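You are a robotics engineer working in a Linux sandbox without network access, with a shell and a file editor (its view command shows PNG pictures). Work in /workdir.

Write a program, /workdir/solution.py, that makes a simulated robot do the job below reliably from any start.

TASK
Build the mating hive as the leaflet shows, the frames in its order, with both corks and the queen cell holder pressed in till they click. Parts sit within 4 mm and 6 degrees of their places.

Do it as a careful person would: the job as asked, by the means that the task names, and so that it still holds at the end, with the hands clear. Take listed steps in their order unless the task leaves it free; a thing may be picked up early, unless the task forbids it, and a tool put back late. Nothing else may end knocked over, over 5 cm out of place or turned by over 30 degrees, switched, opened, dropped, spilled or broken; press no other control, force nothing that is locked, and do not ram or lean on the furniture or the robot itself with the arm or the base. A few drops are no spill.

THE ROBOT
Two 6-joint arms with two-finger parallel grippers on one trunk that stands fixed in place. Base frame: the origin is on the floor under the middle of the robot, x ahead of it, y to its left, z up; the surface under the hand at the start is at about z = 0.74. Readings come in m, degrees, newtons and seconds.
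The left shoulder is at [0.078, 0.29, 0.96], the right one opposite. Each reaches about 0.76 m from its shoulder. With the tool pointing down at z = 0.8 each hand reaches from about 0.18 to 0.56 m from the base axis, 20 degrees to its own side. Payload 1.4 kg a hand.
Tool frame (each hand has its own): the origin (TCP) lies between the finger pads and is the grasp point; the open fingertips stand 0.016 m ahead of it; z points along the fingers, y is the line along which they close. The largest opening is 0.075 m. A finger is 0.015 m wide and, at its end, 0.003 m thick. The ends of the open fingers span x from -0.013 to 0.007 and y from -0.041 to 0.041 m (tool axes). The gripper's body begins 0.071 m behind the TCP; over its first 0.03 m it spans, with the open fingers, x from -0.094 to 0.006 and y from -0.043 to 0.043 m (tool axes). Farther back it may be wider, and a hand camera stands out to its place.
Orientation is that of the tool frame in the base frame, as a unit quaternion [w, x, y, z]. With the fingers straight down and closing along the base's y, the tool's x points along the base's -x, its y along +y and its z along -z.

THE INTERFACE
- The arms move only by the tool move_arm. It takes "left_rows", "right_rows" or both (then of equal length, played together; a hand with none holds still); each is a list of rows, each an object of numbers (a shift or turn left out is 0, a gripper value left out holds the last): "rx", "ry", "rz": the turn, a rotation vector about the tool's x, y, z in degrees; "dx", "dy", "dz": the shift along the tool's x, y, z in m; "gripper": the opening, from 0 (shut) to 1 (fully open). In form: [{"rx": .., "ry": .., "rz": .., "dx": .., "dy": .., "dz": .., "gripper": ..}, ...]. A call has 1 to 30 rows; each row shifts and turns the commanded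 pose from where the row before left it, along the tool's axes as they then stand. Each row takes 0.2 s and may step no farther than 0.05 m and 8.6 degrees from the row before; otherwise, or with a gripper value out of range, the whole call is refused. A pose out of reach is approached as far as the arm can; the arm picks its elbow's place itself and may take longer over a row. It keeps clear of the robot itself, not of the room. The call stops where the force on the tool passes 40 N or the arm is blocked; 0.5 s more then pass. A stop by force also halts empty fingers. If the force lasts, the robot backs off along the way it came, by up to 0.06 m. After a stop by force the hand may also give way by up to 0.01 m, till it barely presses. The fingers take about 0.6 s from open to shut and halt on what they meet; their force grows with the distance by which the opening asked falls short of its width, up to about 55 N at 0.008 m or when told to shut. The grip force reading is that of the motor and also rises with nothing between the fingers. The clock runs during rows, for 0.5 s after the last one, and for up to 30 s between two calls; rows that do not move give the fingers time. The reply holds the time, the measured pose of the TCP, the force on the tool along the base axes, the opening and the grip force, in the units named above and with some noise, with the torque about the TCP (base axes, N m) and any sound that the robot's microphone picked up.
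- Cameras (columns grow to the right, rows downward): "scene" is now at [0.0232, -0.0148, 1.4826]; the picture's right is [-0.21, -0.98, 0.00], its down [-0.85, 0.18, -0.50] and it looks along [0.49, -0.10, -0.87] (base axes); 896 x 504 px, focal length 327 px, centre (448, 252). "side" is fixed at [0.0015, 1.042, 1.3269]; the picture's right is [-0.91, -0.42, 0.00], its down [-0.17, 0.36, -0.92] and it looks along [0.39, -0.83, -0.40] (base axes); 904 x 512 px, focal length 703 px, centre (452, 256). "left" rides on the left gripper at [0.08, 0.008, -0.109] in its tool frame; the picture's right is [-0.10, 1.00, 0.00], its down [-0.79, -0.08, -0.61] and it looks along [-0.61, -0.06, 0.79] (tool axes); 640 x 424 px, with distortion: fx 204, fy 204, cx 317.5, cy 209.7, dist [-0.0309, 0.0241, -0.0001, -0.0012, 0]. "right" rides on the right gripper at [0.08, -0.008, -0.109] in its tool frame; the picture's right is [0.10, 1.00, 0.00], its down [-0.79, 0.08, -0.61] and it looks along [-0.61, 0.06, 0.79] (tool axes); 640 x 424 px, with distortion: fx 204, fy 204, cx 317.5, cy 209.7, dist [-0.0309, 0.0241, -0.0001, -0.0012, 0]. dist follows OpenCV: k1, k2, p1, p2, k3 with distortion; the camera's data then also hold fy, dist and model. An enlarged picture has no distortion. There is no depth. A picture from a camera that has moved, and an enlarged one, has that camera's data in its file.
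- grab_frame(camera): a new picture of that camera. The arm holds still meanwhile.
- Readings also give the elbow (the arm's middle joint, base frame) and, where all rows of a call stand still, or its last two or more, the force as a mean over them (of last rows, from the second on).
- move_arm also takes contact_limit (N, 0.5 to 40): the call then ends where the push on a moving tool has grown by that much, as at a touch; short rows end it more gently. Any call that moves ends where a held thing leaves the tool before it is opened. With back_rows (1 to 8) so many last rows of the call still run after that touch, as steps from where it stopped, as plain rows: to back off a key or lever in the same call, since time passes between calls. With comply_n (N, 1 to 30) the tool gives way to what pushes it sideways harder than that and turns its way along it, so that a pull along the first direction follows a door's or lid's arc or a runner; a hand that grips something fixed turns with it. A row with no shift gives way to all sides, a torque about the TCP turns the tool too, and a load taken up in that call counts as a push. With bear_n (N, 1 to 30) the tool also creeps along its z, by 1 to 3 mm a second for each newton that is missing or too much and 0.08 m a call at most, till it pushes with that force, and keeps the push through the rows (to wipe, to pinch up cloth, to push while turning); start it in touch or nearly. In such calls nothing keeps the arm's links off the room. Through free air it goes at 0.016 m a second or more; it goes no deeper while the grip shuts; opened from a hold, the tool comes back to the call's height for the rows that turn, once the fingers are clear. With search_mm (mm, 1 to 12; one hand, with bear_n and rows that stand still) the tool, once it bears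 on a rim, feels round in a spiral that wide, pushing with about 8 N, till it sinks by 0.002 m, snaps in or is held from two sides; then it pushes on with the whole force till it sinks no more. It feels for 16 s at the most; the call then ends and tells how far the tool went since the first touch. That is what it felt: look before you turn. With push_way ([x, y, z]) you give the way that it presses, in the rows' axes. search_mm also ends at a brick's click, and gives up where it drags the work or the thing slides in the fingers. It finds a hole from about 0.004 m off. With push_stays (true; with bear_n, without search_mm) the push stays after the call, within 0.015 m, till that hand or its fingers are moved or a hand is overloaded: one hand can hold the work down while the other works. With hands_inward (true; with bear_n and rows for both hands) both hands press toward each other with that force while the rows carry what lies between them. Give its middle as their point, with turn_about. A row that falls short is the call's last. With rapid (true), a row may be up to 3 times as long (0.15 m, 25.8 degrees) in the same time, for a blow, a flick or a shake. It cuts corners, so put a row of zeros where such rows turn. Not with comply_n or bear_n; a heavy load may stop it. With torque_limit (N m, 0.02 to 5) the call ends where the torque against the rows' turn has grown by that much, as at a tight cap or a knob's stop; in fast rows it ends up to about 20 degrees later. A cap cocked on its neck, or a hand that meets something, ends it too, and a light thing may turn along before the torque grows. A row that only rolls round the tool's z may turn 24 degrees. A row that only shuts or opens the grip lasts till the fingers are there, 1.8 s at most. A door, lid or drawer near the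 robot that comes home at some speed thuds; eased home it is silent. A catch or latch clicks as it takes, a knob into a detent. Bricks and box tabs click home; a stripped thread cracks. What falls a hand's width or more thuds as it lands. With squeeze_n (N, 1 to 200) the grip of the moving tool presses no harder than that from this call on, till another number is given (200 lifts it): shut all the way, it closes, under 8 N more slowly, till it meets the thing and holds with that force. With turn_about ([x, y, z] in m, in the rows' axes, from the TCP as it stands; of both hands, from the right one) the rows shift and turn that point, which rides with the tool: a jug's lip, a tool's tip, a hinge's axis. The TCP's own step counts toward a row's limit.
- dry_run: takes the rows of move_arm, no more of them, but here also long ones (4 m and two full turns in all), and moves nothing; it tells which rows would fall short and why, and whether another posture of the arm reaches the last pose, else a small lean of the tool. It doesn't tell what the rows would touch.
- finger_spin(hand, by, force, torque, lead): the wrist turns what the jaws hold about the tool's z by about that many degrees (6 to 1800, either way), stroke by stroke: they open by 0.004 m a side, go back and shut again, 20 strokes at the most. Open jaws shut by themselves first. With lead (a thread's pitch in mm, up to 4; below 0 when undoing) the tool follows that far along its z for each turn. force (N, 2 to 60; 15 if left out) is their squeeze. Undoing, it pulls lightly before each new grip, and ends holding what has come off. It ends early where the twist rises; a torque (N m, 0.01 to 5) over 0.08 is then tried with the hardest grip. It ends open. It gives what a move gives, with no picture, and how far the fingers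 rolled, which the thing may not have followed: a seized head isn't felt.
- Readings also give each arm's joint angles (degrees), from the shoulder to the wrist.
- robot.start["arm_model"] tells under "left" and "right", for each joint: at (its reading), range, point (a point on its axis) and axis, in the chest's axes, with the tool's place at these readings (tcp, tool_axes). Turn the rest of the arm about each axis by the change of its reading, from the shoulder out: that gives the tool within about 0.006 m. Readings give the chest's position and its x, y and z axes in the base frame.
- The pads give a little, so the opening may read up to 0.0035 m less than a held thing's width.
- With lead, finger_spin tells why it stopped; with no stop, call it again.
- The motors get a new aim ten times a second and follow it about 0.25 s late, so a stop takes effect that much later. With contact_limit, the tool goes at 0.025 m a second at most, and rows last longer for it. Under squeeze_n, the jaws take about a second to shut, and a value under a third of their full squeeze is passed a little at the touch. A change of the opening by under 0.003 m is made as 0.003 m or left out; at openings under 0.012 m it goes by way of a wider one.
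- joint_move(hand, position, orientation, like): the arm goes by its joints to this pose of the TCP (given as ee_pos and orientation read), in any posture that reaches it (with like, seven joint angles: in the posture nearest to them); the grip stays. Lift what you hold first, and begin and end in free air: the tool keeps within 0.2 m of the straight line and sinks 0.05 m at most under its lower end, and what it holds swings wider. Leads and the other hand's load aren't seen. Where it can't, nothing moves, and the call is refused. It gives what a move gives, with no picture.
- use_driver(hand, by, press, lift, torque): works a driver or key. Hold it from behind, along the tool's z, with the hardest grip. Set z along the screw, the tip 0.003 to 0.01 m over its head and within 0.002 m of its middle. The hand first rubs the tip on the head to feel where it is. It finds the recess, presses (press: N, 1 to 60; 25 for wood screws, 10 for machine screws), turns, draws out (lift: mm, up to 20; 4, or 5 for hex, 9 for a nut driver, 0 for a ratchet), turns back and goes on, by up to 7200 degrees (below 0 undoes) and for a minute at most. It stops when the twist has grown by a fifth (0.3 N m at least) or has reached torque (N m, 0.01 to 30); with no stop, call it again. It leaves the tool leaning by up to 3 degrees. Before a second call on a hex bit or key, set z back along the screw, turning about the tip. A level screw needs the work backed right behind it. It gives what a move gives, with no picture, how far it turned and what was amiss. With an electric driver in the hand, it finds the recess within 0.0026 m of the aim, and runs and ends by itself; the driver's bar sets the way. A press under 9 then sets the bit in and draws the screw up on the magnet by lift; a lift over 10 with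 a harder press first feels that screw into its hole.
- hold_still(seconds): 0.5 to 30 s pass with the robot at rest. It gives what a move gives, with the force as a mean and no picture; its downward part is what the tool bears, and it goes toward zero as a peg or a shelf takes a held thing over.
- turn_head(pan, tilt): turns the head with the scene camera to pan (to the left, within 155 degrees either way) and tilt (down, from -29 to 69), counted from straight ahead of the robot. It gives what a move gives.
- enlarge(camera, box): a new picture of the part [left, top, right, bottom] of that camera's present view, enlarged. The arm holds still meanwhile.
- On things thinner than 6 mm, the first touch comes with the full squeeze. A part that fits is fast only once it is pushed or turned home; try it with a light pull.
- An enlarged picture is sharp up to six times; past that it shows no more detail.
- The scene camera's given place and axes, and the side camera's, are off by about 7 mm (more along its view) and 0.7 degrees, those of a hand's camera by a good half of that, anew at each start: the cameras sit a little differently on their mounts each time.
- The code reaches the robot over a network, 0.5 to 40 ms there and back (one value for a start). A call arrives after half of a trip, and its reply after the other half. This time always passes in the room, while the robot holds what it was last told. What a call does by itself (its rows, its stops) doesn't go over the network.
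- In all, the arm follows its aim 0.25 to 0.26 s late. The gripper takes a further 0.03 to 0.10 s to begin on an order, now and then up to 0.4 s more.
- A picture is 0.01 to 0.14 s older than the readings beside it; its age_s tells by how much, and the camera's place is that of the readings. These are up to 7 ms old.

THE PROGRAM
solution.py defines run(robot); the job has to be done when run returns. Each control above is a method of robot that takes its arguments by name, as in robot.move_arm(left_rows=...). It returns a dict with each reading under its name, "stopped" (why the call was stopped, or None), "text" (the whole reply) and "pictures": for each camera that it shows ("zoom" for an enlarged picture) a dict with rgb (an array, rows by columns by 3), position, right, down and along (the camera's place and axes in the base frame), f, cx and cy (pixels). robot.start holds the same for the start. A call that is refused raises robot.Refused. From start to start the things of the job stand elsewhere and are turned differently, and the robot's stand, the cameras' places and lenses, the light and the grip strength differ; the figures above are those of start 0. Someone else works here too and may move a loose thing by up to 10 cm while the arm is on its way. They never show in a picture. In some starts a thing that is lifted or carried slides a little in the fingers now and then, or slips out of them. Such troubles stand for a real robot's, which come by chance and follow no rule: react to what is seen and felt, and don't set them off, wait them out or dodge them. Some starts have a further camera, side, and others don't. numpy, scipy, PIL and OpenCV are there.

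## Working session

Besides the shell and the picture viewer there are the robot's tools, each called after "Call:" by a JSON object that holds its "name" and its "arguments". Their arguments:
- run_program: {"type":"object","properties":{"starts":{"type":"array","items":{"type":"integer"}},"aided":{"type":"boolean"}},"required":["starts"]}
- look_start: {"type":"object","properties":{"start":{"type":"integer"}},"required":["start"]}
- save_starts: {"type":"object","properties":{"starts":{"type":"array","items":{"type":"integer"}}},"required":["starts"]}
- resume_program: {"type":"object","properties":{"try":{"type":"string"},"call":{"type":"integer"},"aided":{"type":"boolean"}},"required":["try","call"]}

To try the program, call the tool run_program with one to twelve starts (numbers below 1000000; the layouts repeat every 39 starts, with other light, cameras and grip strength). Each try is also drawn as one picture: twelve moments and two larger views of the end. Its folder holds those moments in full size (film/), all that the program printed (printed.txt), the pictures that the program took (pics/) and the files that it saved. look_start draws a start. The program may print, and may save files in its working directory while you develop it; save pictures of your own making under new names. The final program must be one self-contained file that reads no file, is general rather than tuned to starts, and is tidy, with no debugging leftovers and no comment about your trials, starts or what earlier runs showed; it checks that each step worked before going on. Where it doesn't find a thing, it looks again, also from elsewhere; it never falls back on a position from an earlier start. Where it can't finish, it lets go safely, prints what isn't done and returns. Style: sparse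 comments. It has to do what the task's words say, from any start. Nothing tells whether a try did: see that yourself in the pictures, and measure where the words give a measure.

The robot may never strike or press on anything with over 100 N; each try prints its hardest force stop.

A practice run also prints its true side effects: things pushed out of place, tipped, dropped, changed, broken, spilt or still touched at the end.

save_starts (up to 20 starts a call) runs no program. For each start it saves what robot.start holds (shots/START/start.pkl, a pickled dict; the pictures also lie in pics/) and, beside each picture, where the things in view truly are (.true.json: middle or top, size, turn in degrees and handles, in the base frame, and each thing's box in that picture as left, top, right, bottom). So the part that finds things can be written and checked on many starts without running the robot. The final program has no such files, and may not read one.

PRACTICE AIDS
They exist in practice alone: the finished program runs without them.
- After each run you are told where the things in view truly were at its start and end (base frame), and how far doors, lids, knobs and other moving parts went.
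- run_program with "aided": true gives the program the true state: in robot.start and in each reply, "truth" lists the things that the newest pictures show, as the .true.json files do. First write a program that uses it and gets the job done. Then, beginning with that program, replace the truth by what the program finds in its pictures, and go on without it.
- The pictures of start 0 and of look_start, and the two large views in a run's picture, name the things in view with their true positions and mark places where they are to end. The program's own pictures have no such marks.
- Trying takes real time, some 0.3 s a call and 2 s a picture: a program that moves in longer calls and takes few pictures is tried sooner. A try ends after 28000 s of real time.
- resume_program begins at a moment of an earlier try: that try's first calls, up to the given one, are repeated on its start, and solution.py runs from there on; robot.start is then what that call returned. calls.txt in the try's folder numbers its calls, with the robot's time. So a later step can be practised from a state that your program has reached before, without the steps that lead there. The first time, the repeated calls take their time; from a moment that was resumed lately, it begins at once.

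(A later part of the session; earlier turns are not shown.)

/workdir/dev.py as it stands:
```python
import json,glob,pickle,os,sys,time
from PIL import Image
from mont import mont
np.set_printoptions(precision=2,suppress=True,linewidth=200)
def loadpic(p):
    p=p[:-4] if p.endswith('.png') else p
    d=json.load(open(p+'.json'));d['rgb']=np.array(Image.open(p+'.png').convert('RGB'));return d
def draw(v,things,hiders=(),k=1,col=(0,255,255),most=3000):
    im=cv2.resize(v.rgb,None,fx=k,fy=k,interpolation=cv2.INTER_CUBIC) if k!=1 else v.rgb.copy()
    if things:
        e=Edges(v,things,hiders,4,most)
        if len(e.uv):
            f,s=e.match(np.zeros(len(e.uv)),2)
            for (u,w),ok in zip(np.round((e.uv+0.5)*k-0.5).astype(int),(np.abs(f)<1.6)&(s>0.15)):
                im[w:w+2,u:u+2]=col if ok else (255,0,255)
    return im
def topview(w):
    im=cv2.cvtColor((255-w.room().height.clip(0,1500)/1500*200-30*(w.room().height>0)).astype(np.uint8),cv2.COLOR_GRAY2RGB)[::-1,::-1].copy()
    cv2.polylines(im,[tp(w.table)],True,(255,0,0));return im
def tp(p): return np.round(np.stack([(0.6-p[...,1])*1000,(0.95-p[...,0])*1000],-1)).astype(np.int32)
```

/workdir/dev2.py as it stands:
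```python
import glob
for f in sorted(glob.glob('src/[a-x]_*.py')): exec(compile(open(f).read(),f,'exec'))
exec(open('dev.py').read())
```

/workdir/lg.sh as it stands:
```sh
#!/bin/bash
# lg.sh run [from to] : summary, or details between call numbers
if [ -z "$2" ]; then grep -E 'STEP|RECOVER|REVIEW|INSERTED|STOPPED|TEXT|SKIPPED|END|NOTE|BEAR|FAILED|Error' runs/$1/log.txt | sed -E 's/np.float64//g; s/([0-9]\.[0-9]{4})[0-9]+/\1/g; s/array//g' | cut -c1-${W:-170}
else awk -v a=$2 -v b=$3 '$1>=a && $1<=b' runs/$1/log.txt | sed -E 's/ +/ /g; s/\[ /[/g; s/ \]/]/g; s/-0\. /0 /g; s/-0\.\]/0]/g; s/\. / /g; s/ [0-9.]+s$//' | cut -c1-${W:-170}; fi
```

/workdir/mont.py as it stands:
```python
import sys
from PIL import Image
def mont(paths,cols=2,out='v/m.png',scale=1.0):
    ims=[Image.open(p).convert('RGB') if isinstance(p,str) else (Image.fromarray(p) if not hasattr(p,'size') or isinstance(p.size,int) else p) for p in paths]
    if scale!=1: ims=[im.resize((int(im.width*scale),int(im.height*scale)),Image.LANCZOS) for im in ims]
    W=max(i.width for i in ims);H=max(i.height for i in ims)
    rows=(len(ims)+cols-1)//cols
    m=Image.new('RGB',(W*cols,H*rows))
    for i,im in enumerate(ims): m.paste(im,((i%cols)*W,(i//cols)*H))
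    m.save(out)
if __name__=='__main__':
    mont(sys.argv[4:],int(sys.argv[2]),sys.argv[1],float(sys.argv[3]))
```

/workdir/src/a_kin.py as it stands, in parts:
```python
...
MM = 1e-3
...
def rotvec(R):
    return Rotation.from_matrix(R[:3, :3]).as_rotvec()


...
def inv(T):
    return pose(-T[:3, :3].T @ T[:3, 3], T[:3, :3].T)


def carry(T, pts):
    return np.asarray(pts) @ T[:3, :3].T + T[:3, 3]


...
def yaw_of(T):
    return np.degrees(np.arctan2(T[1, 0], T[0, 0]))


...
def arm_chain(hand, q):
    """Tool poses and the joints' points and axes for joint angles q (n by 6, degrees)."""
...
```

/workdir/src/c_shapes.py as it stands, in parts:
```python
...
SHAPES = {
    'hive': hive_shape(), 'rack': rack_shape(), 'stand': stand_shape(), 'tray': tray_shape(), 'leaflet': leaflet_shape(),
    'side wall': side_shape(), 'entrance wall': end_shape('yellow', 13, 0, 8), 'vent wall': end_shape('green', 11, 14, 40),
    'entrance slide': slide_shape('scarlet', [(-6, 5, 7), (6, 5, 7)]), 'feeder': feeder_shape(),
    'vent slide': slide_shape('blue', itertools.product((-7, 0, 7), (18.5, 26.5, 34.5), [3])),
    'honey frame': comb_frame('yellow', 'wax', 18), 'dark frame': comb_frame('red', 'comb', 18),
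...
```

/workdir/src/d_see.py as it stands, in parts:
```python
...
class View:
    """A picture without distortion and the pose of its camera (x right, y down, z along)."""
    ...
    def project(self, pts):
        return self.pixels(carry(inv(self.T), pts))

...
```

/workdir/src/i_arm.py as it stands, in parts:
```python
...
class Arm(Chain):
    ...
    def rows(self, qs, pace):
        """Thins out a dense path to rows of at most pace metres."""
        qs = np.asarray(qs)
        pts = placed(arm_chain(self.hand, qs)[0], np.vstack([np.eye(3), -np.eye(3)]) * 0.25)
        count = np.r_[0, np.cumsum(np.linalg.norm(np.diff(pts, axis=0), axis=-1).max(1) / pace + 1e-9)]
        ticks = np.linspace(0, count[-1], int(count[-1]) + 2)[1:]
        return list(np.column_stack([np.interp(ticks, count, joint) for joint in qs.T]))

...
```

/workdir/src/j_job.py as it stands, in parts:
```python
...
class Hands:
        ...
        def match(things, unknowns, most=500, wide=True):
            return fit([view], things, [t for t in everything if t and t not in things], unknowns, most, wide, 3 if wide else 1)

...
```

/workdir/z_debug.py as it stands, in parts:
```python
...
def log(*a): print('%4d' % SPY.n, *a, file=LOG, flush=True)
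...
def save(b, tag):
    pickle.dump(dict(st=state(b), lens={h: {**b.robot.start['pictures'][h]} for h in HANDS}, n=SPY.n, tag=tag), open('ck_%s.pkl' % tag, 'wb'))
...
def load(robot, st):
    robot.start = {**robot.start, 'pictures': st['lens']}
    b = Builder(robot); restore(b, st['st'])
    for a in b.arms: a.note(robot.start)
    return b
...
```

View /tmp/m.jpg

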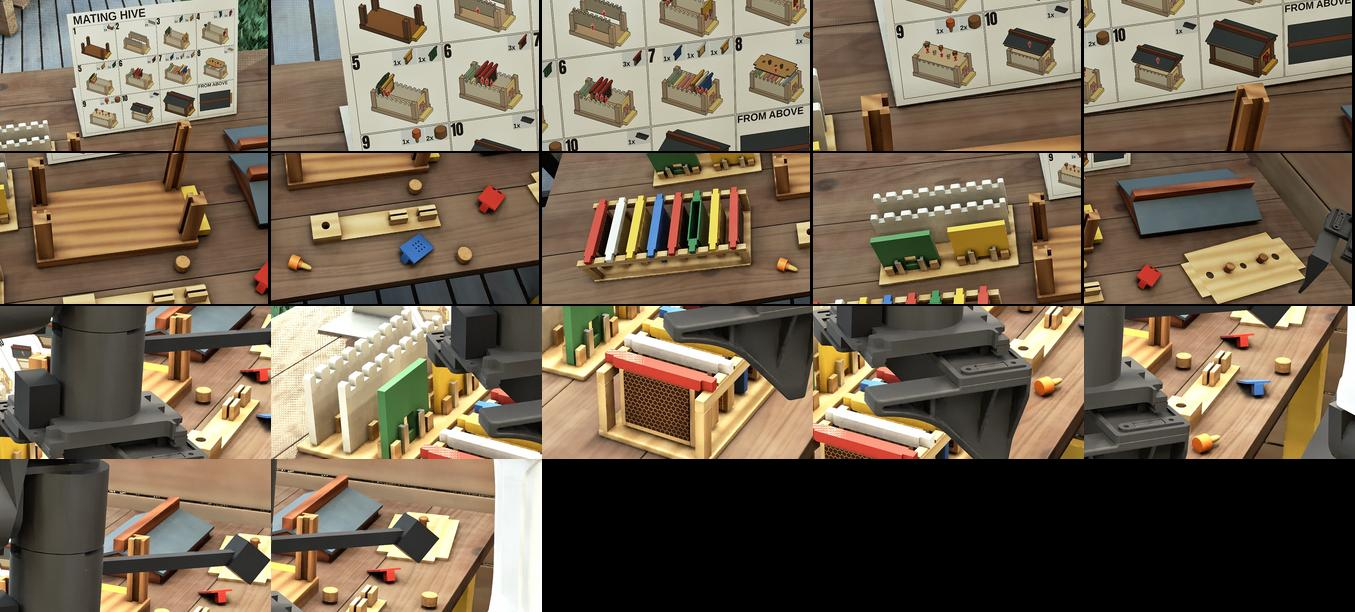

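```bash
cd /workdir; cat > t_leaf2.py <<'E'
exec(open('dev2.py').read())
import json
th=pickle.load(open('ws/0.pkl','rb')); T=[t[1] for t in th if t[0]=='leaflet'][0]
f='runs/002_start0/pics/010_zoom.png'
j=json.load(open(f[:-4]+'.json')); j['rgb']=np.array(Image.open(f).convert('RGB')); v=View(j)
def P(u,w): return np.array((u,145*w/301,4+264*w/301))
c=carry(T,np.array([P(-10,110),P(120,110),P(120,0),P(-10,0)])*MM)
uv=v.project(c).astype(np.float32)
W,H=1170,990
im=cv2.warpPerspective(v.rgb,cv2.getPerspectiveTransform(uv,np.float32([(0,0),(W,0),(W,H),(0,H)])),(W,H),flags=cv2.INTER_CUBIC)
im=(255*(im/255.)**0.6).astype(np.uint8)
Image.fromarray(im).save('/tmp/leaf.png')
E
python3 t_leaf2.py
```

```text
(no output)
```

View /tmp/leaf.png

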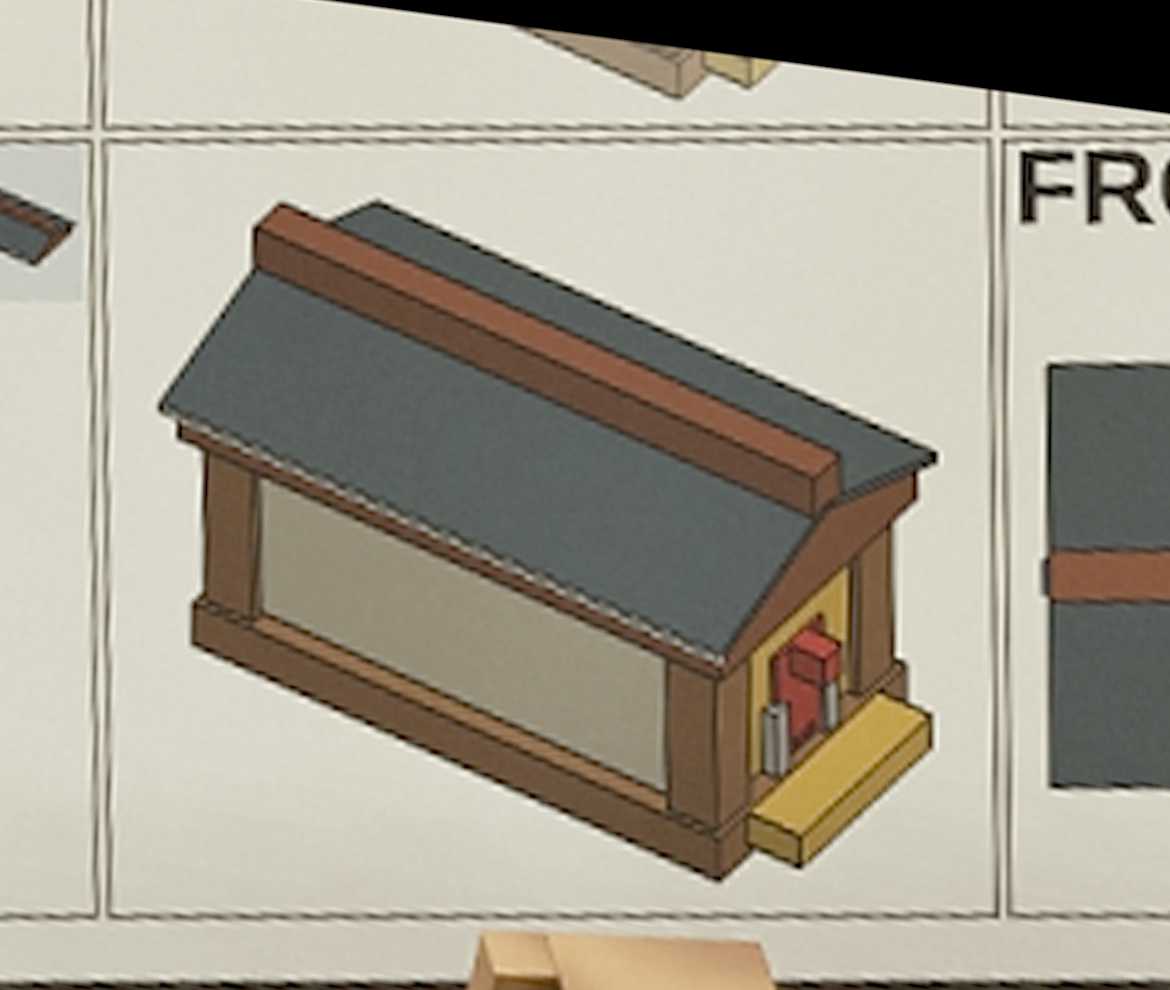

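```bash
cd /workdir; W=130 ./lg.sh 014_start9 33 101 | grep -v "REVIEW\|search"| head -70; echo ...;  W=150 ./lg.sh 014_start9 251 266;  W=150 ./lg.sh 014_start9 277 280; W=150 ./lg.sh 014_start9 333 356
```

```text
 33 look r f241 arm[0.1 -1 -2.2 0.4 0.4 0.1] m0.71
 33 NOTE prepare
 33 NOTE scan 
 33 PLAN vent slide right hand over 9.1 [0 -3.5 52.] x z [0 -0.9 -0.5] S [329.7 -24.2 1024.3]
 33 PLAN entrance slide right hand over 11.9 [0 -3.9 55.] x z [0 -1 0.3] S [338.2 36.3 1019.3]
 33 PLAN cork right place 1.8 [0.5 0.9 17.9] x z [-0.1 -0.2 -1.] S [561.9 -271.8 856.2]
 33 PLAN cork right place 1.8 [1 0 17.9] y z [-0.3 0 -1.] S [561.9 -271.8 856.2]
 33 PLAN holder right place 2.5 [3.5 0 10.5] y z [-0.9 0 -0.5] S [561.8 -187.8 862.]
 33 NOTE shove hive [603.2 -201.2 804.]
 33 NOTE slide drag 3.919677529885619 right [-39.3 -1.3 0 0 0 0.]
 34 grip r [44.] ->43.9
 35 go r [-1 36 71 54 89 -4.] qerr [0.1 -0.8 0.9 -1 0.6 1.]
 36 look r f330 arm[2.3 4.1 2.6 0 0.1 0.2] m0.84 | hive 0.89/199 [-0.2 -0.1 0 0 0 0.1]
 37 go r [-2 40 80 41 89 -5.] qerr [-0.1 0 0.1 0 -0.5 -0.7]
 38 look r f310 arm[1.5 -1.9 0.2 0.1 0 -0.3] m0.81 | hive 0.83/214 [-0.4 0.1 0 0 0 0]
 39 glide r err [-0.6 -0.4 1 0.3 0.4 0.2] F [-3.6 0.2 0.4]
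 40 look r f308 arm[0.2 0.1 0.8 0.1 0 0.] m0.85 | hive 0.86/158 [-0.1 0.2 -0.1 0 0 -0.1]
 41 grip r [36 28 23 0 0.] ->25.7
 42 glide r err [0.2 -1.1 -2.3 0 0 -0.1] F [-1.8 0.1 -1.9]
 43 glide r err [10.9 -0.8 -0.8 0.1 -2.4 -1.7] F [4.9 0.1 0.2]
 44 glide r err [1 -1.4 1.3 -0.1 -0.1 -0.4] F [-3.9 1.9 2.9]
 45 grip r [28 44.] ->44.2
 46 glide r err [0.1 -1 -1.4 0.1 0.3 -0.1] F [-0.8 -0.2 -1.5]
 48 go r [-110 0 65 85 90 0.] qerr [0 -0.3 0.3 -0.3 0.2 -0.1]
 55 NOTE shove hive [579.9 -204.5 804.9]
 55 NOTE slide drag 7.434153890772638 left [-18.1 1.8 0 0 0 0.]
 56 grip l [44.] ->43.9
 58 go l [50 43 80 24 122 33.] qerr [0.1 -0.1 -0.7 0.5 0.6 0.1]
 59 look l f355 arm[-4.9 -0.2 -2.6 -0.2 -0.2 -0.3] m0.80 | hive 0.75/178 [0.4 0 -0.1 0 0 0.1]
 60 go l [47 51 72 22 121 30.] qerr [0.1 0.2 -0.3 0 -0.4 -0.1]
 61 look l f314 arm[0.1 0.3 -0.2 0.2 0 0.] m0.78 | hive 0.82/148 [0 -0.1 -0.1 0 0 0.]
 62 glide l err [0.6 1.1 -0.4 0.2 0 0.2] F [0 0 0.2]
 63 look l f313 arm[-0.6 -0.4 0 -0.1 0.2 0] m0.77 | hive 0.72/152 [-0.2 -0.1 -0.1 0 0 0]
 64 grip l [36 28 23 0 0.] ->25.7
 65 glide l err [0.3 0.4 -2.5 0 -0.1 0] F [3.1 -4.4 -0.1]
 66 glide l err [3.4 1.7 -2.5 -0.3 -0.2 0.8] F [6.7 -4.8 -3.2]
 67 glide l err [1.4 2 0.9 0.1 -0.5 0.4] F [2.7 -3.1 4.]
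 68 grip l [28 44.] ->43.6
 69 glide l err [1.1 0.8 -3.1 0.1 0.4 -0.5] F [3.2 -2.6 -1.2]
 71 go l [-110 0 65 85 90 0.] qerr [0.1 0 0.1 -0.7 0 0.3]
 78 NOTE shove hive [568.8 -197.5 804.9]
 78 NOTE slide drag 4.59464931795055 left [-8.4 -5.6 0 0 0 0.]
 79 grip l [44.] ->43.6
 81 go l [44 62 24 71 111 34.] qerr [0.1 3.2 -6.4 4.4 -0.6 -0.2]
 82 look l f343 arm[3.6 -3.5 10.9 -1.4 -1.5 0.1] m0.83 | hive 0.88/181 [-0.1 0.4 0.1 0 0 0.2]
 83 go l [44 60 50 50 111 34.] qerr [0.3 0.8 -2.8 0.6 0.5 0.5]
 84 look l f312 arm[-3.8 4.1 -8.5 1 0.9 0.] m0.80 | hive 0.78/163 [-0.2 0 -0.2 0 0 0.1]
 85 glide l err [0.6 1 0.8 0.1 0 0.4] F [2.4 -3 0.7]
 86 look l f313 arm[-1 -1.2 -0.5 0.1 0.1 -0.1] m0.76 | hive 0.78/141 [0.1 0.1 -0.1 0 0 0.1]
 87 grip l [36 28 23 0 0.] ->25.7
 88 glide l err [0.6 0.3 -1.6 0.1 0 0.1] F [-3.4 2.6 -3.9]
 89 glide l err [4.4 2 -1 0 -0.4 0.3] F [4 -0.1 -0.5]
 90 glide l err [0.9 1.2 1 0 0 0.3] F [-4.5 5.1 -0.1]
 91 grip l [28 44.] ->43.9
 92 glide l err [1.5 -0.5 -1.2 -0.3 0.1 -0.4] F [4.6 -4.4 -0.5]
 94 go l [-110 0 65 85 90 0.] qerr [0.6 0.4 -0.5 0.1 0.4 0.6]
 101 NOTE shove hive [568.3 -197.6 804.9]
 101 NOTE slide drag 4.6232784752984895 left [-6.1 -2.5 0 0 0 0.]
...
 251 look r f336 arm[0.2 -0.7 0 0 0 0] m0.80 | crown board 0.78/328 [-0.4 0.2 0 0.1 0.4 0.]
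 251 INSERTED 
 251 STEP 15 cork real 668s clock 551
 251 PLAN cork right place 2.0 [1.7 1 17.5] y z [-0.4 -0.2 -0.9] S [569.5 -99.6 856.6]
 252 grip r [40.] ->40.3
 253 go r [47 24 117 23 116 64.] qerr [0.1 -0.3 -0.3 0.5 0 0.4]
 254 look r f513 arm[-0.1 -4.5 -1.4 -0.3 0.2 0.1] m0.74 | cork 0.67/129 [0.1 -0.7 0.1 0 -0.1 0]
 255 go r [46 26 117 21 116 64.] qerr [0 0.2 0.1 -0.1 -0.1 -0.4]
 256 look r f516 arm[0.2 -0.7 -0.4 0 0 0] m0.73 | cork 0.54/132 [0 0 0.1 0 -0.1 0]
 257 glide r err [0.3 -0.2 1.5 0 -0.3 -0.3] F [-1.7 -1.3 1.2]
 258 look r f516 arm[0.2 0.3 0 -0.1 -0.1 0.2] m0.70 | cork 0.44/136 [-1.1 0.5 0.1 0 -0.1 0]
 259 grip r [32 26 21 0 0.] ->22.4
 260 glide r err [1.2 1.3 -0.9 0 0 0] F [0.8 1.4 -2.7]
 261 look r f513 arm[-0.5 -0.9 -0.8 -0.1 0.1 0] m0.75 | held 0.45/110 [0.2 0.2 1.3 -0.4 2.3 -0.6]
 263 go r [19 45 57 51 71 -39.] qerr [0.1 -0.3 -0.1 -0.1 0 0]
 264 look r f516 arm[9.9 -0.4 14.4 0.6 -2.3 -0.1] m0.83 | crown board 0.82/277 [-0.2 -0.4 0.2 0.2 0.3 0.3] | held 0.61/115 [0.9 -0.1 -3.1 0.4 4.1 0.4]
 265 glide r err [3.4 2.8 4.6 1.1 -1.4 -0.1] F [-4.3 -2.1 5.6]
 266 look r f516 arm[-0.6 1.1 0.1 -0.1 0 0.1] m0.13 | crown board 0.03/262 [0 -0.1 0 -0.2 -0.1 0.] | held 0.25/101 [-0.6 0 1.5 0.1 -1.8 0.1]
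 266 RECOVER NoneType: None []
 277 NOTE search [] missing []
 277 REVIEW missing [] [('hive', array([566.9, -196.1, 805.3])), ('side wall', array([624 , -183.4, 812.7])), ('side wall', array([510.1, -180.7, 809.
 277 PLAN cork right place 2.0 [1.7 1 17.5] y z [-0.4 -0.2 -0.9] S [566.6 -98.3 857.]
 279 go r [19 57 35 74 64 -71.] qerr [-0.1 3.4 -9.2 2.5 -0.2 0.6]
 280 look r f513 arm[-3.4 -4.3 -4.6 -0.2 0 0.2] m0.70 | crown board 0.24/283 [-0.1 -0.3 0 0.1 0.4 -0.2] | held 0.59/106 [0.2 0 -0.4 0.1 0.9 0.1]
 280 RECOVER NoneType: None []
 333 look r f513 arm[0.1 -0.5 0.5 0.3 0 -0.2] m0.85 | cork 0.75/110 [0.1 -0.3 -2 0.1 0 0.]
 333 STEP 17 holder real 942s clock 750
 333 PLAN holder right place 3.6 [3.9 0 9.5] y z [-1 0 -0.3] S [569.2 -180.7 863.]
 334 grip r [37.6] ->38.0
 336 go r [46 29 115 34 105 -90.] qerr [-0.6 4.4 -0.3 -2.9 0.4 -0.1]
 337 look r f513 arm[0.6 -3.9 -1.3 -0.6 -0.3 -0.1] m0.85 | holder 0.85/215 [-1.4 2.2 0 2.1 -1.5 1.]
 338 go r [46 27 119 29 104 -90.] qerr [0.2 -0.1 0.4 -0.6 0.4 -0.4]
 339 look r f513 arm[0.3 -0.3 -0.4 0 -0.2 -0.3] m0.84 | holder 0.87/205 [1.3 -0.1 0.6 -0.7 1 -0.5]
 340 glide r err [0.2 -1.2 2.1 0 0.1 0] F [-2 -0.8 1.1]
 341 look r f516 arm[0.2 1 0.6 0.1 -0.1 0.1] m0.84 | holder 0.86/228 [0.2 0 -0.6 0.9 -1.9 -0.2]
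 342 glide r err [-1 -0.8 -0.3 0 0.5 0.1] F [-1.2 0 -0.5]
 343 look r f516 arm[0.2 -0.8 -0.8 -0.1 0 0] m0.84 | holder 0.85/232 [-0.3 0.3 -0.2 0.9 -1.3 -0.1]
 344 grip r [29.6 23.6 18.6 0 0.] ->20.8
 345 glide r err [0.5 0.6 -0.1 0.1 0.1 0.] F [2.2 1.9 -3.1]
 346 look r f516 arm[-0.6 -0.3 -0.4 -0.1 0.1 0] m0.85 | held 0.88/215 [0.2 -0.1 -0.3 -0.3 0.3 0.3]
 348 go r [19 16 134 -49 105 2.] qerr [0 -0.5 -0.1 0.9 0.2 0.4]
 349 look r f439 arm[-0.6 3 -0.8 0 0.1 0.7] m0.53 | crown board 0.59/360 [0.9 -0.1 0 0 -0.2 0.] | held 0.70/200 [0.4 -0.1 -0.7 0.3 -0.1 0.1]
 350 glide r err [0.2 0.5 -1.2 0.3 0.2 0.4] F [-0.3 0.6 1.6]
 351 glide r err [0.8 -0.1 -1.3 -0.2 -0.1 0.2] F [-1.2 -0.6 -1.1]
 352 look r f516 arm[-1.6 -0.5 -1.5 -0.2 0.2 0] m0.69 | crown board 0.93/188 [0 -0.1 0 -0.3 -0.2 -0.1] | held 0.00/0 [0 0 0 0 0 0.]
 353 BEAR {'bear_n': 12, 'push_way': [0.9685811018712989, -0.001305263532071839, 0.24869448201536862], 'search_mm': 4} ["right joints allow a turn abo
 353 bear moved [-1.9 -1.7 -17.2 4.8 -11.5 1.3] F [8.1 1 10.1] tool z [1 0.1 0] w 20.5
 354 glide r err [0 0 0 0 0 0.] F [7.2 1.7 10.9]
 355 grip r [23.6 37.6] ->37.3
 355 RECOVER NoneType: None []
 356 grip r [37.6] ->37.3
 356 RECOVER NoneType: None []
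```

```bash
cd /workdir; cd runs/014_start9; python3 ../../mont.py /tmp/m.jpg 3 0.8 o0261.jpg o0264.jpg o0266.jpg o0280.jpg o0349.jpg o0352.jpg; cd ../..; W=150 ./lg.sh 014_start9 281 293;  sed -n 140,204p src/a_kin.py
```

```text
 281 glide r err [0.1 0.1 0 0 0 0] F [-6.5 -1.7 -0.9]
 282 look r f516 arm[0.1 -0.1 0.2 0 -0.1 0.] m0.78 | hive 0.31/63 [6.1 0.8 -0.5 0.1 0.2 0.9] | held 0.59/102 [0.1 0 -0.6 0.1 1 0.]
 282 PLAN cork right place 2.0 [1.7 1 17.5] y z [-0.4 -0.2 -0.9] S [572 -98 856.7]
 283 go r [20 50 47 59 74 -40.] qerr [0 -0.2 0.9 2.1 -0.8 -0.7]
 284 look r f516 arm[4.7 0.6 1.8 -0.1 -0.1 0.1] m0.82 | crown board 0.77/266 [-0.1 -0.2 0 0.2 0.1 0.] | held 0.50/101 [-0.2 0 -1 0.1 2.5 0.1]
 285 glide r err [-1.1 0.1 -1.9 -0.4 0.1 -0.6] F [7 3.1 0.8]
 286 look r f516 arm[-0.8 -0.1 -1.4 -0.2 0.3 0.2] m0.81 | crown board 0.75/253 [0 0 -0.1 0.1 0.2 0.1] | held 0.52/103 [-0.3 0 1.2 -0.1 -2.5 -0.2]
 287 glide r err [0.4 0.1 1.9 0.2 0 -0.3] F [4 0.7 0.7]
 288 look r f513 arm[0.1 0.1 0.1 -0.1 0 0.1] m0.78 | crown board 0.72/257 [0 -0.1 0 0 0.1 0] | held 0.38/111 [-0.3 0.1 1.1 -0.3 -2 -0.4]
 289 BEAR {'bear_n': 25, 'push_way': [0.4272376826268056, 0.008215557977012289, 0.9041020225344059], 'search_mm': 4} ["right joints allow a turn about
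 289 bear moved [0 1.6 -14.4 1.6 -2.2 -0.3] F [-3 -0.6 9.8] tool z [0.3 0.4 -0.9] w 22.4
 290 glide r err [0 0 0 0 0 0.] F [-3.1 -1.2 9.9]
 291 grip r [26 40.] ->39.9
 292 glide r err [-6.6 -2.3 -9.4 -0.9 1.9 0.1] F [5.9 2.6 -0.2]
 292 before confirm [0.8 1.1 -1.4 -0.2 -1.3 -0.9]
 293 look r f513 arm[-0.4 1.2 -0.3 0 0.1 0.] m0.76 | cork 0.72/125 [0.1 -0.1 2.4 0.7 -0.1 0.]
 293 INSERTED 
 293 NOTE press cork [571.9 -98.1 869.3]
    h = w[:, 2] - LINK * np.cos(total)
    span = np.hypot(r, h)
    bend = np.arccos(np.clip((span ** 2 - UPPER ** 2 - FORE ** 2) / (2 * UPPER * FORE), -1, 1))
    q2 = np.arctan2(r, h) - np.arctan2(FORE * np.sin(bend), UPPER + FORE * np.cos(bend))
    y0 = s * np.cos(swing)[:, None] - link * np.sin(swing)[:, None]
    x = T[:, :3, 0]
    roll = np.arctan2(np.sum(x * y0, 1), np.sum(x * np.cross(y0, z), 1))
    q = np.degrees(np.stack([-m * az, q2, bend + BEND, total - q2 - bend - BEND, m * swing + np.pi / 2, -m * roll], 1))
    return q, (UPPER + FORE - span) / MM


class Chain:
    """An arm's kinematics, with what pictures have shown of its errors: joint offsets, joint play, a shift and a drift."""

    SPREAD = np.repeat([2.2, 0.4, 0.008, 0.0015], [6, 6, 3, 3])
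    FADES = np.repeat([False, True, False, True], [6, 6, 3, 3])

    def __init__(self, hand):
        self.hand = hand
        self.error, self.doubt = np.zeros(18), np.diag(self.SPREAD ** 2)

    @property
    def offset(self):
        return self.error[:6] + self.error[6:12]

    @property
    def shift(self):
        return self.error[12:15] + self.error[15:]

    def forward(self, q):
        """True tool poses and joint points for joint readings."""
        T, points, _ = arm_chain(self.hand, q + self.offset)
        T[:, :3, 3] += self.shift
        return T, points + self.shift

    def solve(self, T):
        """Joint readings for true tool poses, and the room left to the limits (below 0: out of reach)."""
        q, spare = arm_solve(self.hand, pose(-self.shift) @ np.asarray(T))
        q = q - self.offset
        bend = np.radians(q[:, 2]) - BEND
        stretch = np.sign(bend) * (1 - np.cos(bend / 2)) * (UPPER + FORE) / MM
        return q, np.min([np.minimum(q - Q_LOW, Q_HIGH - q).min(1), spare + 2, stretch], 0)

    def effect(self, q):
        """How the errors shift and turn the tool."""
        T, points, axes = [a[0] for a in arm_chain(self.hand, q + self.offset)]
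        J = np.radians(np.hstack([np.cross(axes, T[:3, 3] - points), axes]).T)
        return np.hstack([J, J, np.eye(6, 3), np.eye(6, 3)])

    def travel(self, degrees):
        keep = np.where(self.FADES, np.exp(-degrees / 60), 1)
        self.error = keep * self.error
        self.doubt = self.doubt * np.outer(keep, keep) + np.diag(self.SPREAD ** 2 * (1 - keep ** 2 + 0.04 * self.FADES))

    def ways(self, q):
        H = self.effect(q)
        return np.linalg.cholesky(H @ self.doubt @ H.T)

    def learn(self, q, T, doubt):
        """Takes in that the tool is truly at T, give or take doubt."""
        H = self.effect(q)
        K = self.doubt @ H.T @ np.linalg.inv(H @ self.doubt @ H.T)
        for _ in range(3):
            now = self.forward(q)[0][0]
            self.error = self.error + K @ np.r_[T[:3, 3] - now[:3, 3], rotvec(T @ inv(now))]
```

View /tmp/m.jpg

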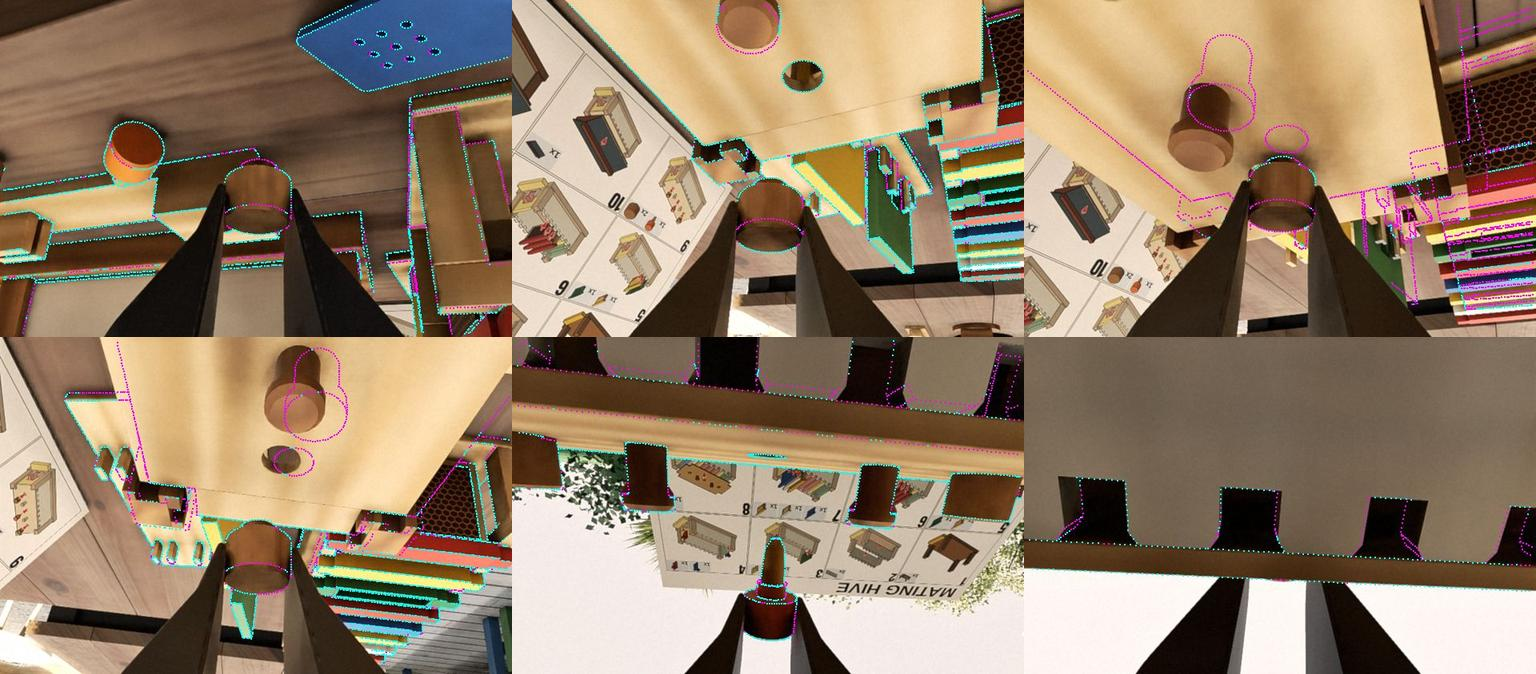

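```bash
cd /workdir; cat > /tmp/a.py <<'E'
exec(open('dev2.py').read())
for n in (261,264,266,280,282,284):
    d=pickle.load(open('runs/014_start9/l%04d.pkl'%n,'rb')); a=pickle.loads(d['st'])['arms'][1]; b=pickle.loads(d['after'])['arms'][1]
    T0=arm_chain('right',a['q'][None])[0][0]
    print(n,a['q'].round(1),(carry(inv(T0),np.array(d['pic']['position']))*1e3).round(1),'true-read',((b['T']-T0)[:3,3]*1e3).round(1),np.degrees(rotvec(b['T']@inv(T0))).round(1), 'eye',(carry(b['T'],[.08,0,-.109])*1e3).round(), 'tcp',(b['T'][:3,3]*1e3).round())
w=pickle.loads(d['st'])['things']
for t in w:
    if t['name'] in('leaflet','hive'): print(t['name'],(t['T'][:3,3]*1e3).round(),yaw_of(t['T']), (carry(t['T'],SHAPES[t['name']].corners)*1e3).round()[:8] if t['name']=='leaflet' else '')
E
python3 /tmp/a.py; sed -n 260,267p runs/014_start9/calls.txt | cut -c1-250; ls runs/014_start9/pics | grep -A3 "^26[3-6]" | head; cat runs/014_start9/pics/264_zoom.json
```

```text
261 [ 43.6  27.  115.7  19.5 115.9  61.3] [  79.8   -9.1 -110.5] true-read [ 17.  -11.4  -7.6] [-2.4  1.9 -2.2] eye [271. -23. 848.] tcp [385. -70. 793.]
264 [ 19.6  44.5  57.3  50.9  71.5 -39.4] [  80.6   -7.5 -110.8] true-read [20.5 -4.2  5. ] [-0.8  2.3 -2.7] eye [ 513. -206.  985.] tcp [ 578. -100.  932.]
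266 [ 20.2  47.6  58.2  51.4  73.5 -39.3] [  80.4   -7.4 -110.8] true-read [19.7 -3.   5.1] [-1.1  2.3 -2.6] eye [ 508. -204.  962.] tcp [ 569. -101.  898.]
280 [ 18.5  60.   26.3  76.3  64.3 -70.9] [  80.4   -7.2 -110.5] true-read [  7.   -8.9 -11.5] [-2.1  4.6 -2.2] eye [ 570. -223.  981.] tcp [ 576. -102.  921.]
282 [ 18.5  60.1  26.   76.4  64.3 -70.9] [  80.4   -7.2 -110.6] true-read [  7.   -9.  -11.3] [-2.1  4.5 -2.2] eye [ 570. -223.  981.] tcp [ 576. -102.  922.]
284 [ 20.2  49.8  47.9  60.8  72.9 -40.2] [  80.7   -7.4 -110.9] true-read [13.9 -5.8 -6.8] [-1.9  4.1 -2.3] eye [ 508. -205.  981.] tcp [ 563. -102.  913.]
hive [ 576. -183.  741.] -90.7474473837221 
leaflet [764. -76. 740.] -90.44865692514512 [[ 766.  134.  744.]
 [ 762. -286.  744.]
 [ 767.  134.  743.]
 [ 763. -286.  743.]
 [ 912.  133. 1007.]
 [ 908. -287. 1007.]
 [ 911.  133. 1008.]
 [ 907. -287. 1008.]]
260 570.0 s move_arm
261 570.0 s enlarge
262 574.8 s move_arm
263 578.7 s move_arm
264 578.7 s enlarge
265 584.9 s move_arm
266 584.9 s enlarge
267 587.0 s move_arm
264_zoom.json
264_zoom.png
267_zoom.json
267_zoom.png
269_zoom.json
{"position": [0.394, -0.6418, 0.8539], "right": [-0.3801, 0.9205, -0.0901], "down": [0.5057, 0.2884, 0.813], "along": [0.7744, 0.2635, -0.5752], "f": 274.6, "cx": 237.7, "cy": 282.0, "age_s": 0.049}
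```

```bash
cd /workdir; cat > t_jump.py <<'E'
import re,sys,glob,numpy as np
np.set_printoptions(precision=1,suppress=True)
allj=[]
for f in sorted(sum([glob.glob('runs/%s_start*/log.txt'%r) for r in sys.argv[1].split(',')],[])):
    L=open(f).read().split('\n'); rows=[]
    for i,l in enumerate(L):
        m=re.match(r' *(\d+) look (\w) f\d+ arm\[(.*?)\] m([\d.-]+)',l)
        if m: rows.append((int(m[1]),m[2],np.array(m[3].split(),float),float(m[4]),re.sub(' +',' ',L[i-1][5:])[:78]))
    for k,r in enumerate(rows):
        if r[0]<35: continue
        allj.append((np.linalg.norm(r[2][:3]),' go ' in r[4]))
        if np.linalg.norm(r[2][:3])>float(sys.argv[2]) or r[3]<0.35:
            n=next((x for x in rows[k+1:] if x[1]==r[1]),None)
            print(f[5:-8],r[0],r[2],r[3],r[4],'| next',n and n[2][:3])
a=np.array(allj)
for g in (0,1): print(g,(a[:,1]==g).sum(),np.percentile(a[a[:,1]==g,0],[50,90,97,100]))
E
python3 t_jump.py 012,014 8
```

```text
012_start0 119 [ 5.5 -1.4  6.5 -0.2 -1.6 -0.3] 0.16  go l [-2. 70. 38. 74. 59. 91.] qerr [-0.2 0.4 -3.2 0.3 -9.2 -0.5] 0.2s | next [0.6 1.5 6.9]
012_start1 36 [ 0.2 -2.2 -8.4 -1.1  0.2  0. ] 0.76  go r [ 50. 53. 60. 34. 123. 37.] qerr [-0.2 -0.5 0.3 -0. -0.2 -0.2] 0.0s | next [-0.7  1.1 -0. ]
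012_start1 92 [-2.3  1.2 -7.7  0.7  0.4 -0.2] 0.78  go l [ 50. 55. 35. 56. 64. -29.] qerr [ 0.2 0.5 -1.2 1.4 -0.1 -0.3] 0.2s | next [ 0.2  0.  -0.9]
012_start1 285 [-0.2  0.1 -0.1  0.   0.  -0. ] 0.0  go l [66. 44. 85. 52. 99. 77.] qerr [-0.1 -0.1 0. 0. -0.3 -0.1] 0.2s | next [ 0.3 -0.4  0.2]
012_start1 300 [ 0.3 -0.4  0.2 -0.1 -0.  -0. ] 0.0  go l [66. 44. 85. 51. 99. 77.] qerr [ 0.3 0.2 -0.6 0.6 -0.2 0.4] 0.2s | next [-1.4  0.  -2. ]
012_start1 315 [-1.4  0.  -2.   0.1  0.2  0. ] 0.04  go l [66. 44. 85. 51. 99. 77.] qerr [ 0.3 0.1 -1.2 0.9 -0.3 0.3] 0.2s | next [ 0.3 -0.2  0.3]
012_start1 330 [ 0.3 -0.2  0.3 -0.  -0.   0. ] 0.0  go l [66. 44. 85. 51. 99. 77.] qerr [ 0.4 -0. -0.4 0.2 -0.2 0.3] 0.1s | next [ 4.8 -0.4  3. ]
012_start8 645 [-2.3 -2.4 -8.3 -0.8  0.4 -0.2] 0.57  go r [ 77. 51. 56. 61. 119. 70.] qerr [-0. 0.1 -0.2 0.1 -0.3 -0.3] 0.1s | next [-1.2  0.3 -0. ]
014_start18 250 [-0.3 -1.8  0.3 -0.2 -0.2 -0.2] 0.26  go r [-6. 31. 86. 68. 74. 77.] qerr [ 0.3 -0.7 1.4 -1.1 1.3 0.1] 0.1s | next [-0.1 -0.   0.3]
014_start18 252 [-0.1 -0.   0.3  0.  -0.  -0. ] 0.3  glide r err [-0.1 0.1 -0.1 0. -0. 0. ] F [-0.2 0.2 -0.3] | next [ 0.5 -0.7  0.1]
014_start18 264 [ 0.5 -0.7  0.1 -0.2 -0.1  0. ] 0.24  go r [-6. 31. 86. 68. 74. 75.] qerr [-0.1 -0.3 1.7 -0.7 1.2 0.6] 0.1s | next [ 0.1 -0.4 -0.5]
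014_start18 266 [ 0.1 -0.4 -0.5 -0.1  0.  -0.1] 0.27  glide r err [-0.1 0. -0. 0.1 0.1 0. ] F [ 0.5 -0.3 -0.2] | next [ 0.3 -0.6 -0.1]
014_start18 278 [ 0.3 -0.6 -0.1 -0.1  0.  -0.1] 0.31  go r [-6. 29. 90. 66. 73. 80.] qerr [ 0.4 -0.3 0.9 -0.3 1.3 -0.6] 0.2s | next [0. 0. 0.]
014_start18 292 [ 0.3 -1.1  0.4 -0.  -0.1 -0. ] 0.22  go r [-9. 29. 89. 67. 73. 77.] qerr [ 0.1 -0.1 1.3 -0.9 1.6 -0.2] 0.1s | next [ 0.3 -0.1 -0.7]
014_start18 294 [ 0.3 -0.1 -0.7 -0.   0.1 -0. ] 0.28  glide r err [-0.1 0. -0.1 -0. 0. -0. ] F [-0.2 -0.8 -0.4] | next [0.7 1.4 0. ]
014_start3 64 [ 0.4 -0.4  1.1 -0.1 -0.   0. ] 0.25  glide l err [ 0.6 -1.6 3.5 -0.6 -0.1 -0.4] F [-1.2 4.3 1.8] | next [-0.9  0.6 -2.5]
014_start3 200 [-3.8  0.8 -8.4 -0.6  0.4  0.4] 0.9  go r [ 52. 52. 55. 48. 127. 50.] qerr [-0.2 -0.3 0.1 0.2 -0.5 -0.2] 0.1s | next [-0.8  0.3 -1.1]
014_start9 82 [ 3.6 -3.5 10.9 -1.4 -1.5  0.1] 0.83  go l [ 44. 62. 24. 71. 111. 34.] qerr [ 0.1 3.2 -6.4 4.4 -0.6 -0.2] 0.0s | next [-3.8  4.1 -8.5]
014_start9 84 [-3.8  4.1 -8.5  1.   0.9  0. ] 0.8  go l [ 44. 60. 50. 50. 111. 34.] qerr [ 0.3 0.8 -2.8 0.6 0.5 0.5] 0.1s | next [-1.  -1.2 -0.5]
014_start9 264 [ 9.9 -0.4 14.4  0.6 -2.3 -0.1] 0.83  go r [ 19. 45. 57. 51. 71. -39.] qerr [ 0.1 -0.3 -0.1 -0.1 0. -0. ] 0.1s | next [-0.6  1.1  0.1]
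014_start9 266 [-0.6  1.1  0.1 -0.1  0.   0.1] 0.13  glide r err [ 3.4 2.8 4.6 1.1 -1.4 -0.1] F [-4.3 -2.1 5.6] | next [ 0. -0.  0.]
014_start9 268 [ 0.  -0.   0.  -0.   0.  -0.1] 0.21  glide r err [ 0.3 0.2 0.1 -0.1 -0.1 -0. ] F [-3.7 -1.8 6.4] | next [-3.4 -4.3 -4.6]
014_start9 366 [ 5.6 -4.7 13.9  0.1 -1.8 -0.6] 0.34  go r [-11. 40. 93. 7. 90. -10.] qerr [ 1.3 2.9 -3.2 5. -1.6 1.9] 1.9s | next [ 2.2  0.3 -1.1]
0 816 [0.8 1.9 2.8 7.1]
1 252 [ 1.8  5.   8.4 17.5]
```

```bash
cd /workdir; for s in 3 18; do echo == $s; W=210 ./lg.sh 014_start$s | grep -v "STEP\|search \[\] missing \[\]\|NOTE scan $" | sed 's/"right joints allow[^"]*",//; s/"left joints allow[^"]*",//' | head -48; done
```

```text
== 3
  13 NOTE search [('tray', ([ 279.6, -159.1,  756.6]), ([0., 0., 1.]), np.True_), ('entrance slide', ([335.7, -99.4, 745. ]), ([-0. ,  0.9,  0.3]), np.True_), ('vent slide', ([ 210.1, -258. ,  744.8]), ([0. , 0
  33 NOTE prepare
  33 NOTE fetch vent slide  [ 210.5 -259.1  744.9]
  44 STOPPED stopped in row 1 (right hand): the held thing left the tool; the commanded pose is now the measured one
  44 RECOVER NoneType: None []
  55 NOTE search [('vent slide', ([ 178.3, -172.3,  744.3]), ([0. , 0.9, 0.4]), np.True_)] missing []
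  55 REVIEW missing [] [('roof', ([ 542.3, -494. ,  776. ])), ('vent slide', ([ 178.3, -172.3,  744.3]))]
  55 NOTE prepare
  55 NOTE fetch vent slide  [ 178.3 -172.3  744.3]
  64 RECOVER NoneType: None []
  76 REVIEW missing [] []
  76 NOTE prepare
  79 NOTE search [('vent slide', ([ 182.7, -192.4,  752.5]), ([0.8, 0.5, 0. ]), np.False_)] missing []
  79 NOTE fetch vent slide  [ 182.7 -192.4  752.5]
  86 RECOVER NoneType: None []
  97 REVIEW missing [] []
  97 NOTE prepare
 100 NOTE search [('vent slide', ([ 174.2, -181.2,  748. ]), ([0.1, 1. , 0.2]), np.False_)] missing []
 100 NOTE fetch vent slide  [ 174.2 -181.2  748. ]
 110 RECOVER NoneType: None []
 121 REVIEW missing [] [('vent slide', ([ 176.1, -170.3,  748.4]))]
 121 NOTE prepare
 124 NOTE search [('vent slide', ([ 182.6, -192.1,  753.8]), ([0.8, 0.5, 0.1]), np.True_)] missing []
 124 NOTE fetch vent slide  [ 182.6 -192.1  753.8]
 134 RECOVER NoneType: None []
 145 REVIEW missing [] []
 145 NOTE prepare
 148 NOTE search [] missing ['vent slide']
 153 NOTE search [('vent slide', ([ 191.3, -176.9,  755.7]), ([0.8, 0.6, 0.2]), np.True_)] missing []
 153 NOTE fetch vent slide  [ 191.3 -176.9  755.7]
 159 RECOVER NoneType: None []
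 170 NOTE search [('vent slide', ([ 178.3, -171.8,  744.7]), ([0. , 0.9, 0.3]), np.True_)] missing []
 170 REVIEW missing [] [('vent slide', ([ 178.3, -171.8,  744.7]))]
 170 NOTE prepare
 170 NOTE fetch vent slide  [ 178.3 -171.8  744.7]
 178 RECOVER NoneType: None []
 189 REVIEW missing [] []
 189 NOTE prepare
 192 NOTE search [('vent slide', ([ 182.3, -192.6,  752.1]), ([-0.8,  0.5,  0. ]), np.True_)] missing []
 192 NOTE fetch vent slide  [ 182.3 -192.6  752.1]
 197 SKIPPED prepare the vent slide is not where it was
 226 INSERTED 
 262 INSERTED 
 297 RECOVER NoneType: None []
 319 RECOVER NoneType: None []
 341 RECOVER NoneType: None []
 365 RECOVER NoneType: None []
 391 RECOVER NoneType: None []
== 18
  13 NOTE search [('entrance slide', ([ 236.1, -284.2,  745.6]), ([-0. ,  0.9,  0.4]), np.True_), ('vent slide', ([ 260.3, -119.2,  746.4]), ([-0. ,  1. ,  0.2]), np.True_), ('tray', ([ 278.3, -153.9,  754.9]),
  33 NOTE prepare
  37 NOTE search [] missing ['holder']
  40 NOTE search [] missing ['holder']
  42 NOTE search [('holder', ([ 181.5, -140.4,  749.8]), ([1. , 0. , 0.2]), np.True_)] missing []
  42 NOTE shove holder   [ 181.5 -140.4  749.8]
  42 NOTE slide None inf None False
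  54 NOTE set_down left 
  95 INSERTED 
 125 INSERTED 
 132 RECOVER NoneType: None []
 143 NOTE search [('crown board', ([ 312.8, -481.7,  754.3]), ([-0.,  0.,  1.]), np.True_)] missing []
 143 REVIEW missing [] [('roof', ([ 502.4, -509.7,  776.1])), ('hive', ([ 443.8, -155.5,  803.6])), ('side wall', ([ 386.8, -141.3,  809.6])), ('side wall', ([ 500.8, -141.8,  809.6])), ('holder', ([ 183.7, -13
 167 INSERTED 
 189 BEAR {'bear_n': 12, 'push_way': [0.7230, -0.0054, 0.6908], 'search_mm': 4} [ 'the right tool went since the first touch: [0.0005, -0.0003, 
 193 INSERTED 
 193 NOTE press cork  [443.5 -58.  868.4]
 201 BEAR {'bear_n': 30, 'push_way': [0.0002, 0.0064, 0.9999]} [ 'heard: snap']
 222 STOPPED stopped in row 12 (right hand): it sank and bears again, or is held from two sides; the commanded pose is now the measured one
 222 BEAR {'bear_n': 25, 'push_way': [-0.2417, -0.0070, 0.9703], 'search_mm': 4} [ 'the right tool went since the first touch: [-0.0008, 0.0007,
 222 RECOVER NoneType: None []
 233 REVIEW missing [] []
 236 RECOVER NoneType: None []
 247 REVIEW missing [] []
 250 RECOVER NoneType: None []
 261 REVIEW missing [] []
 264 RECOVER NoneType: None []
 275 REVIEW missing [] []
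 278 RECOVER NoneType: None []
 289 REVIEW missing [] []
 292 RECOVER NoneType: None []
 303 REVIEW missing [] []
 306 RECOVER NoneType: None []
 317 REVIEW missing [] []
 320 FAILED Traceback (most recent call last):
 320 NOTE finish
 321 NOTE put_aside right
 322 TEXT heard: pop
 326 TEXT heard: thud
 329 END real 978s [('roof', ([ 502. , -509.8,  776.2])), ('hive', ([ 437.6, -210.9,  804.5]))]
```

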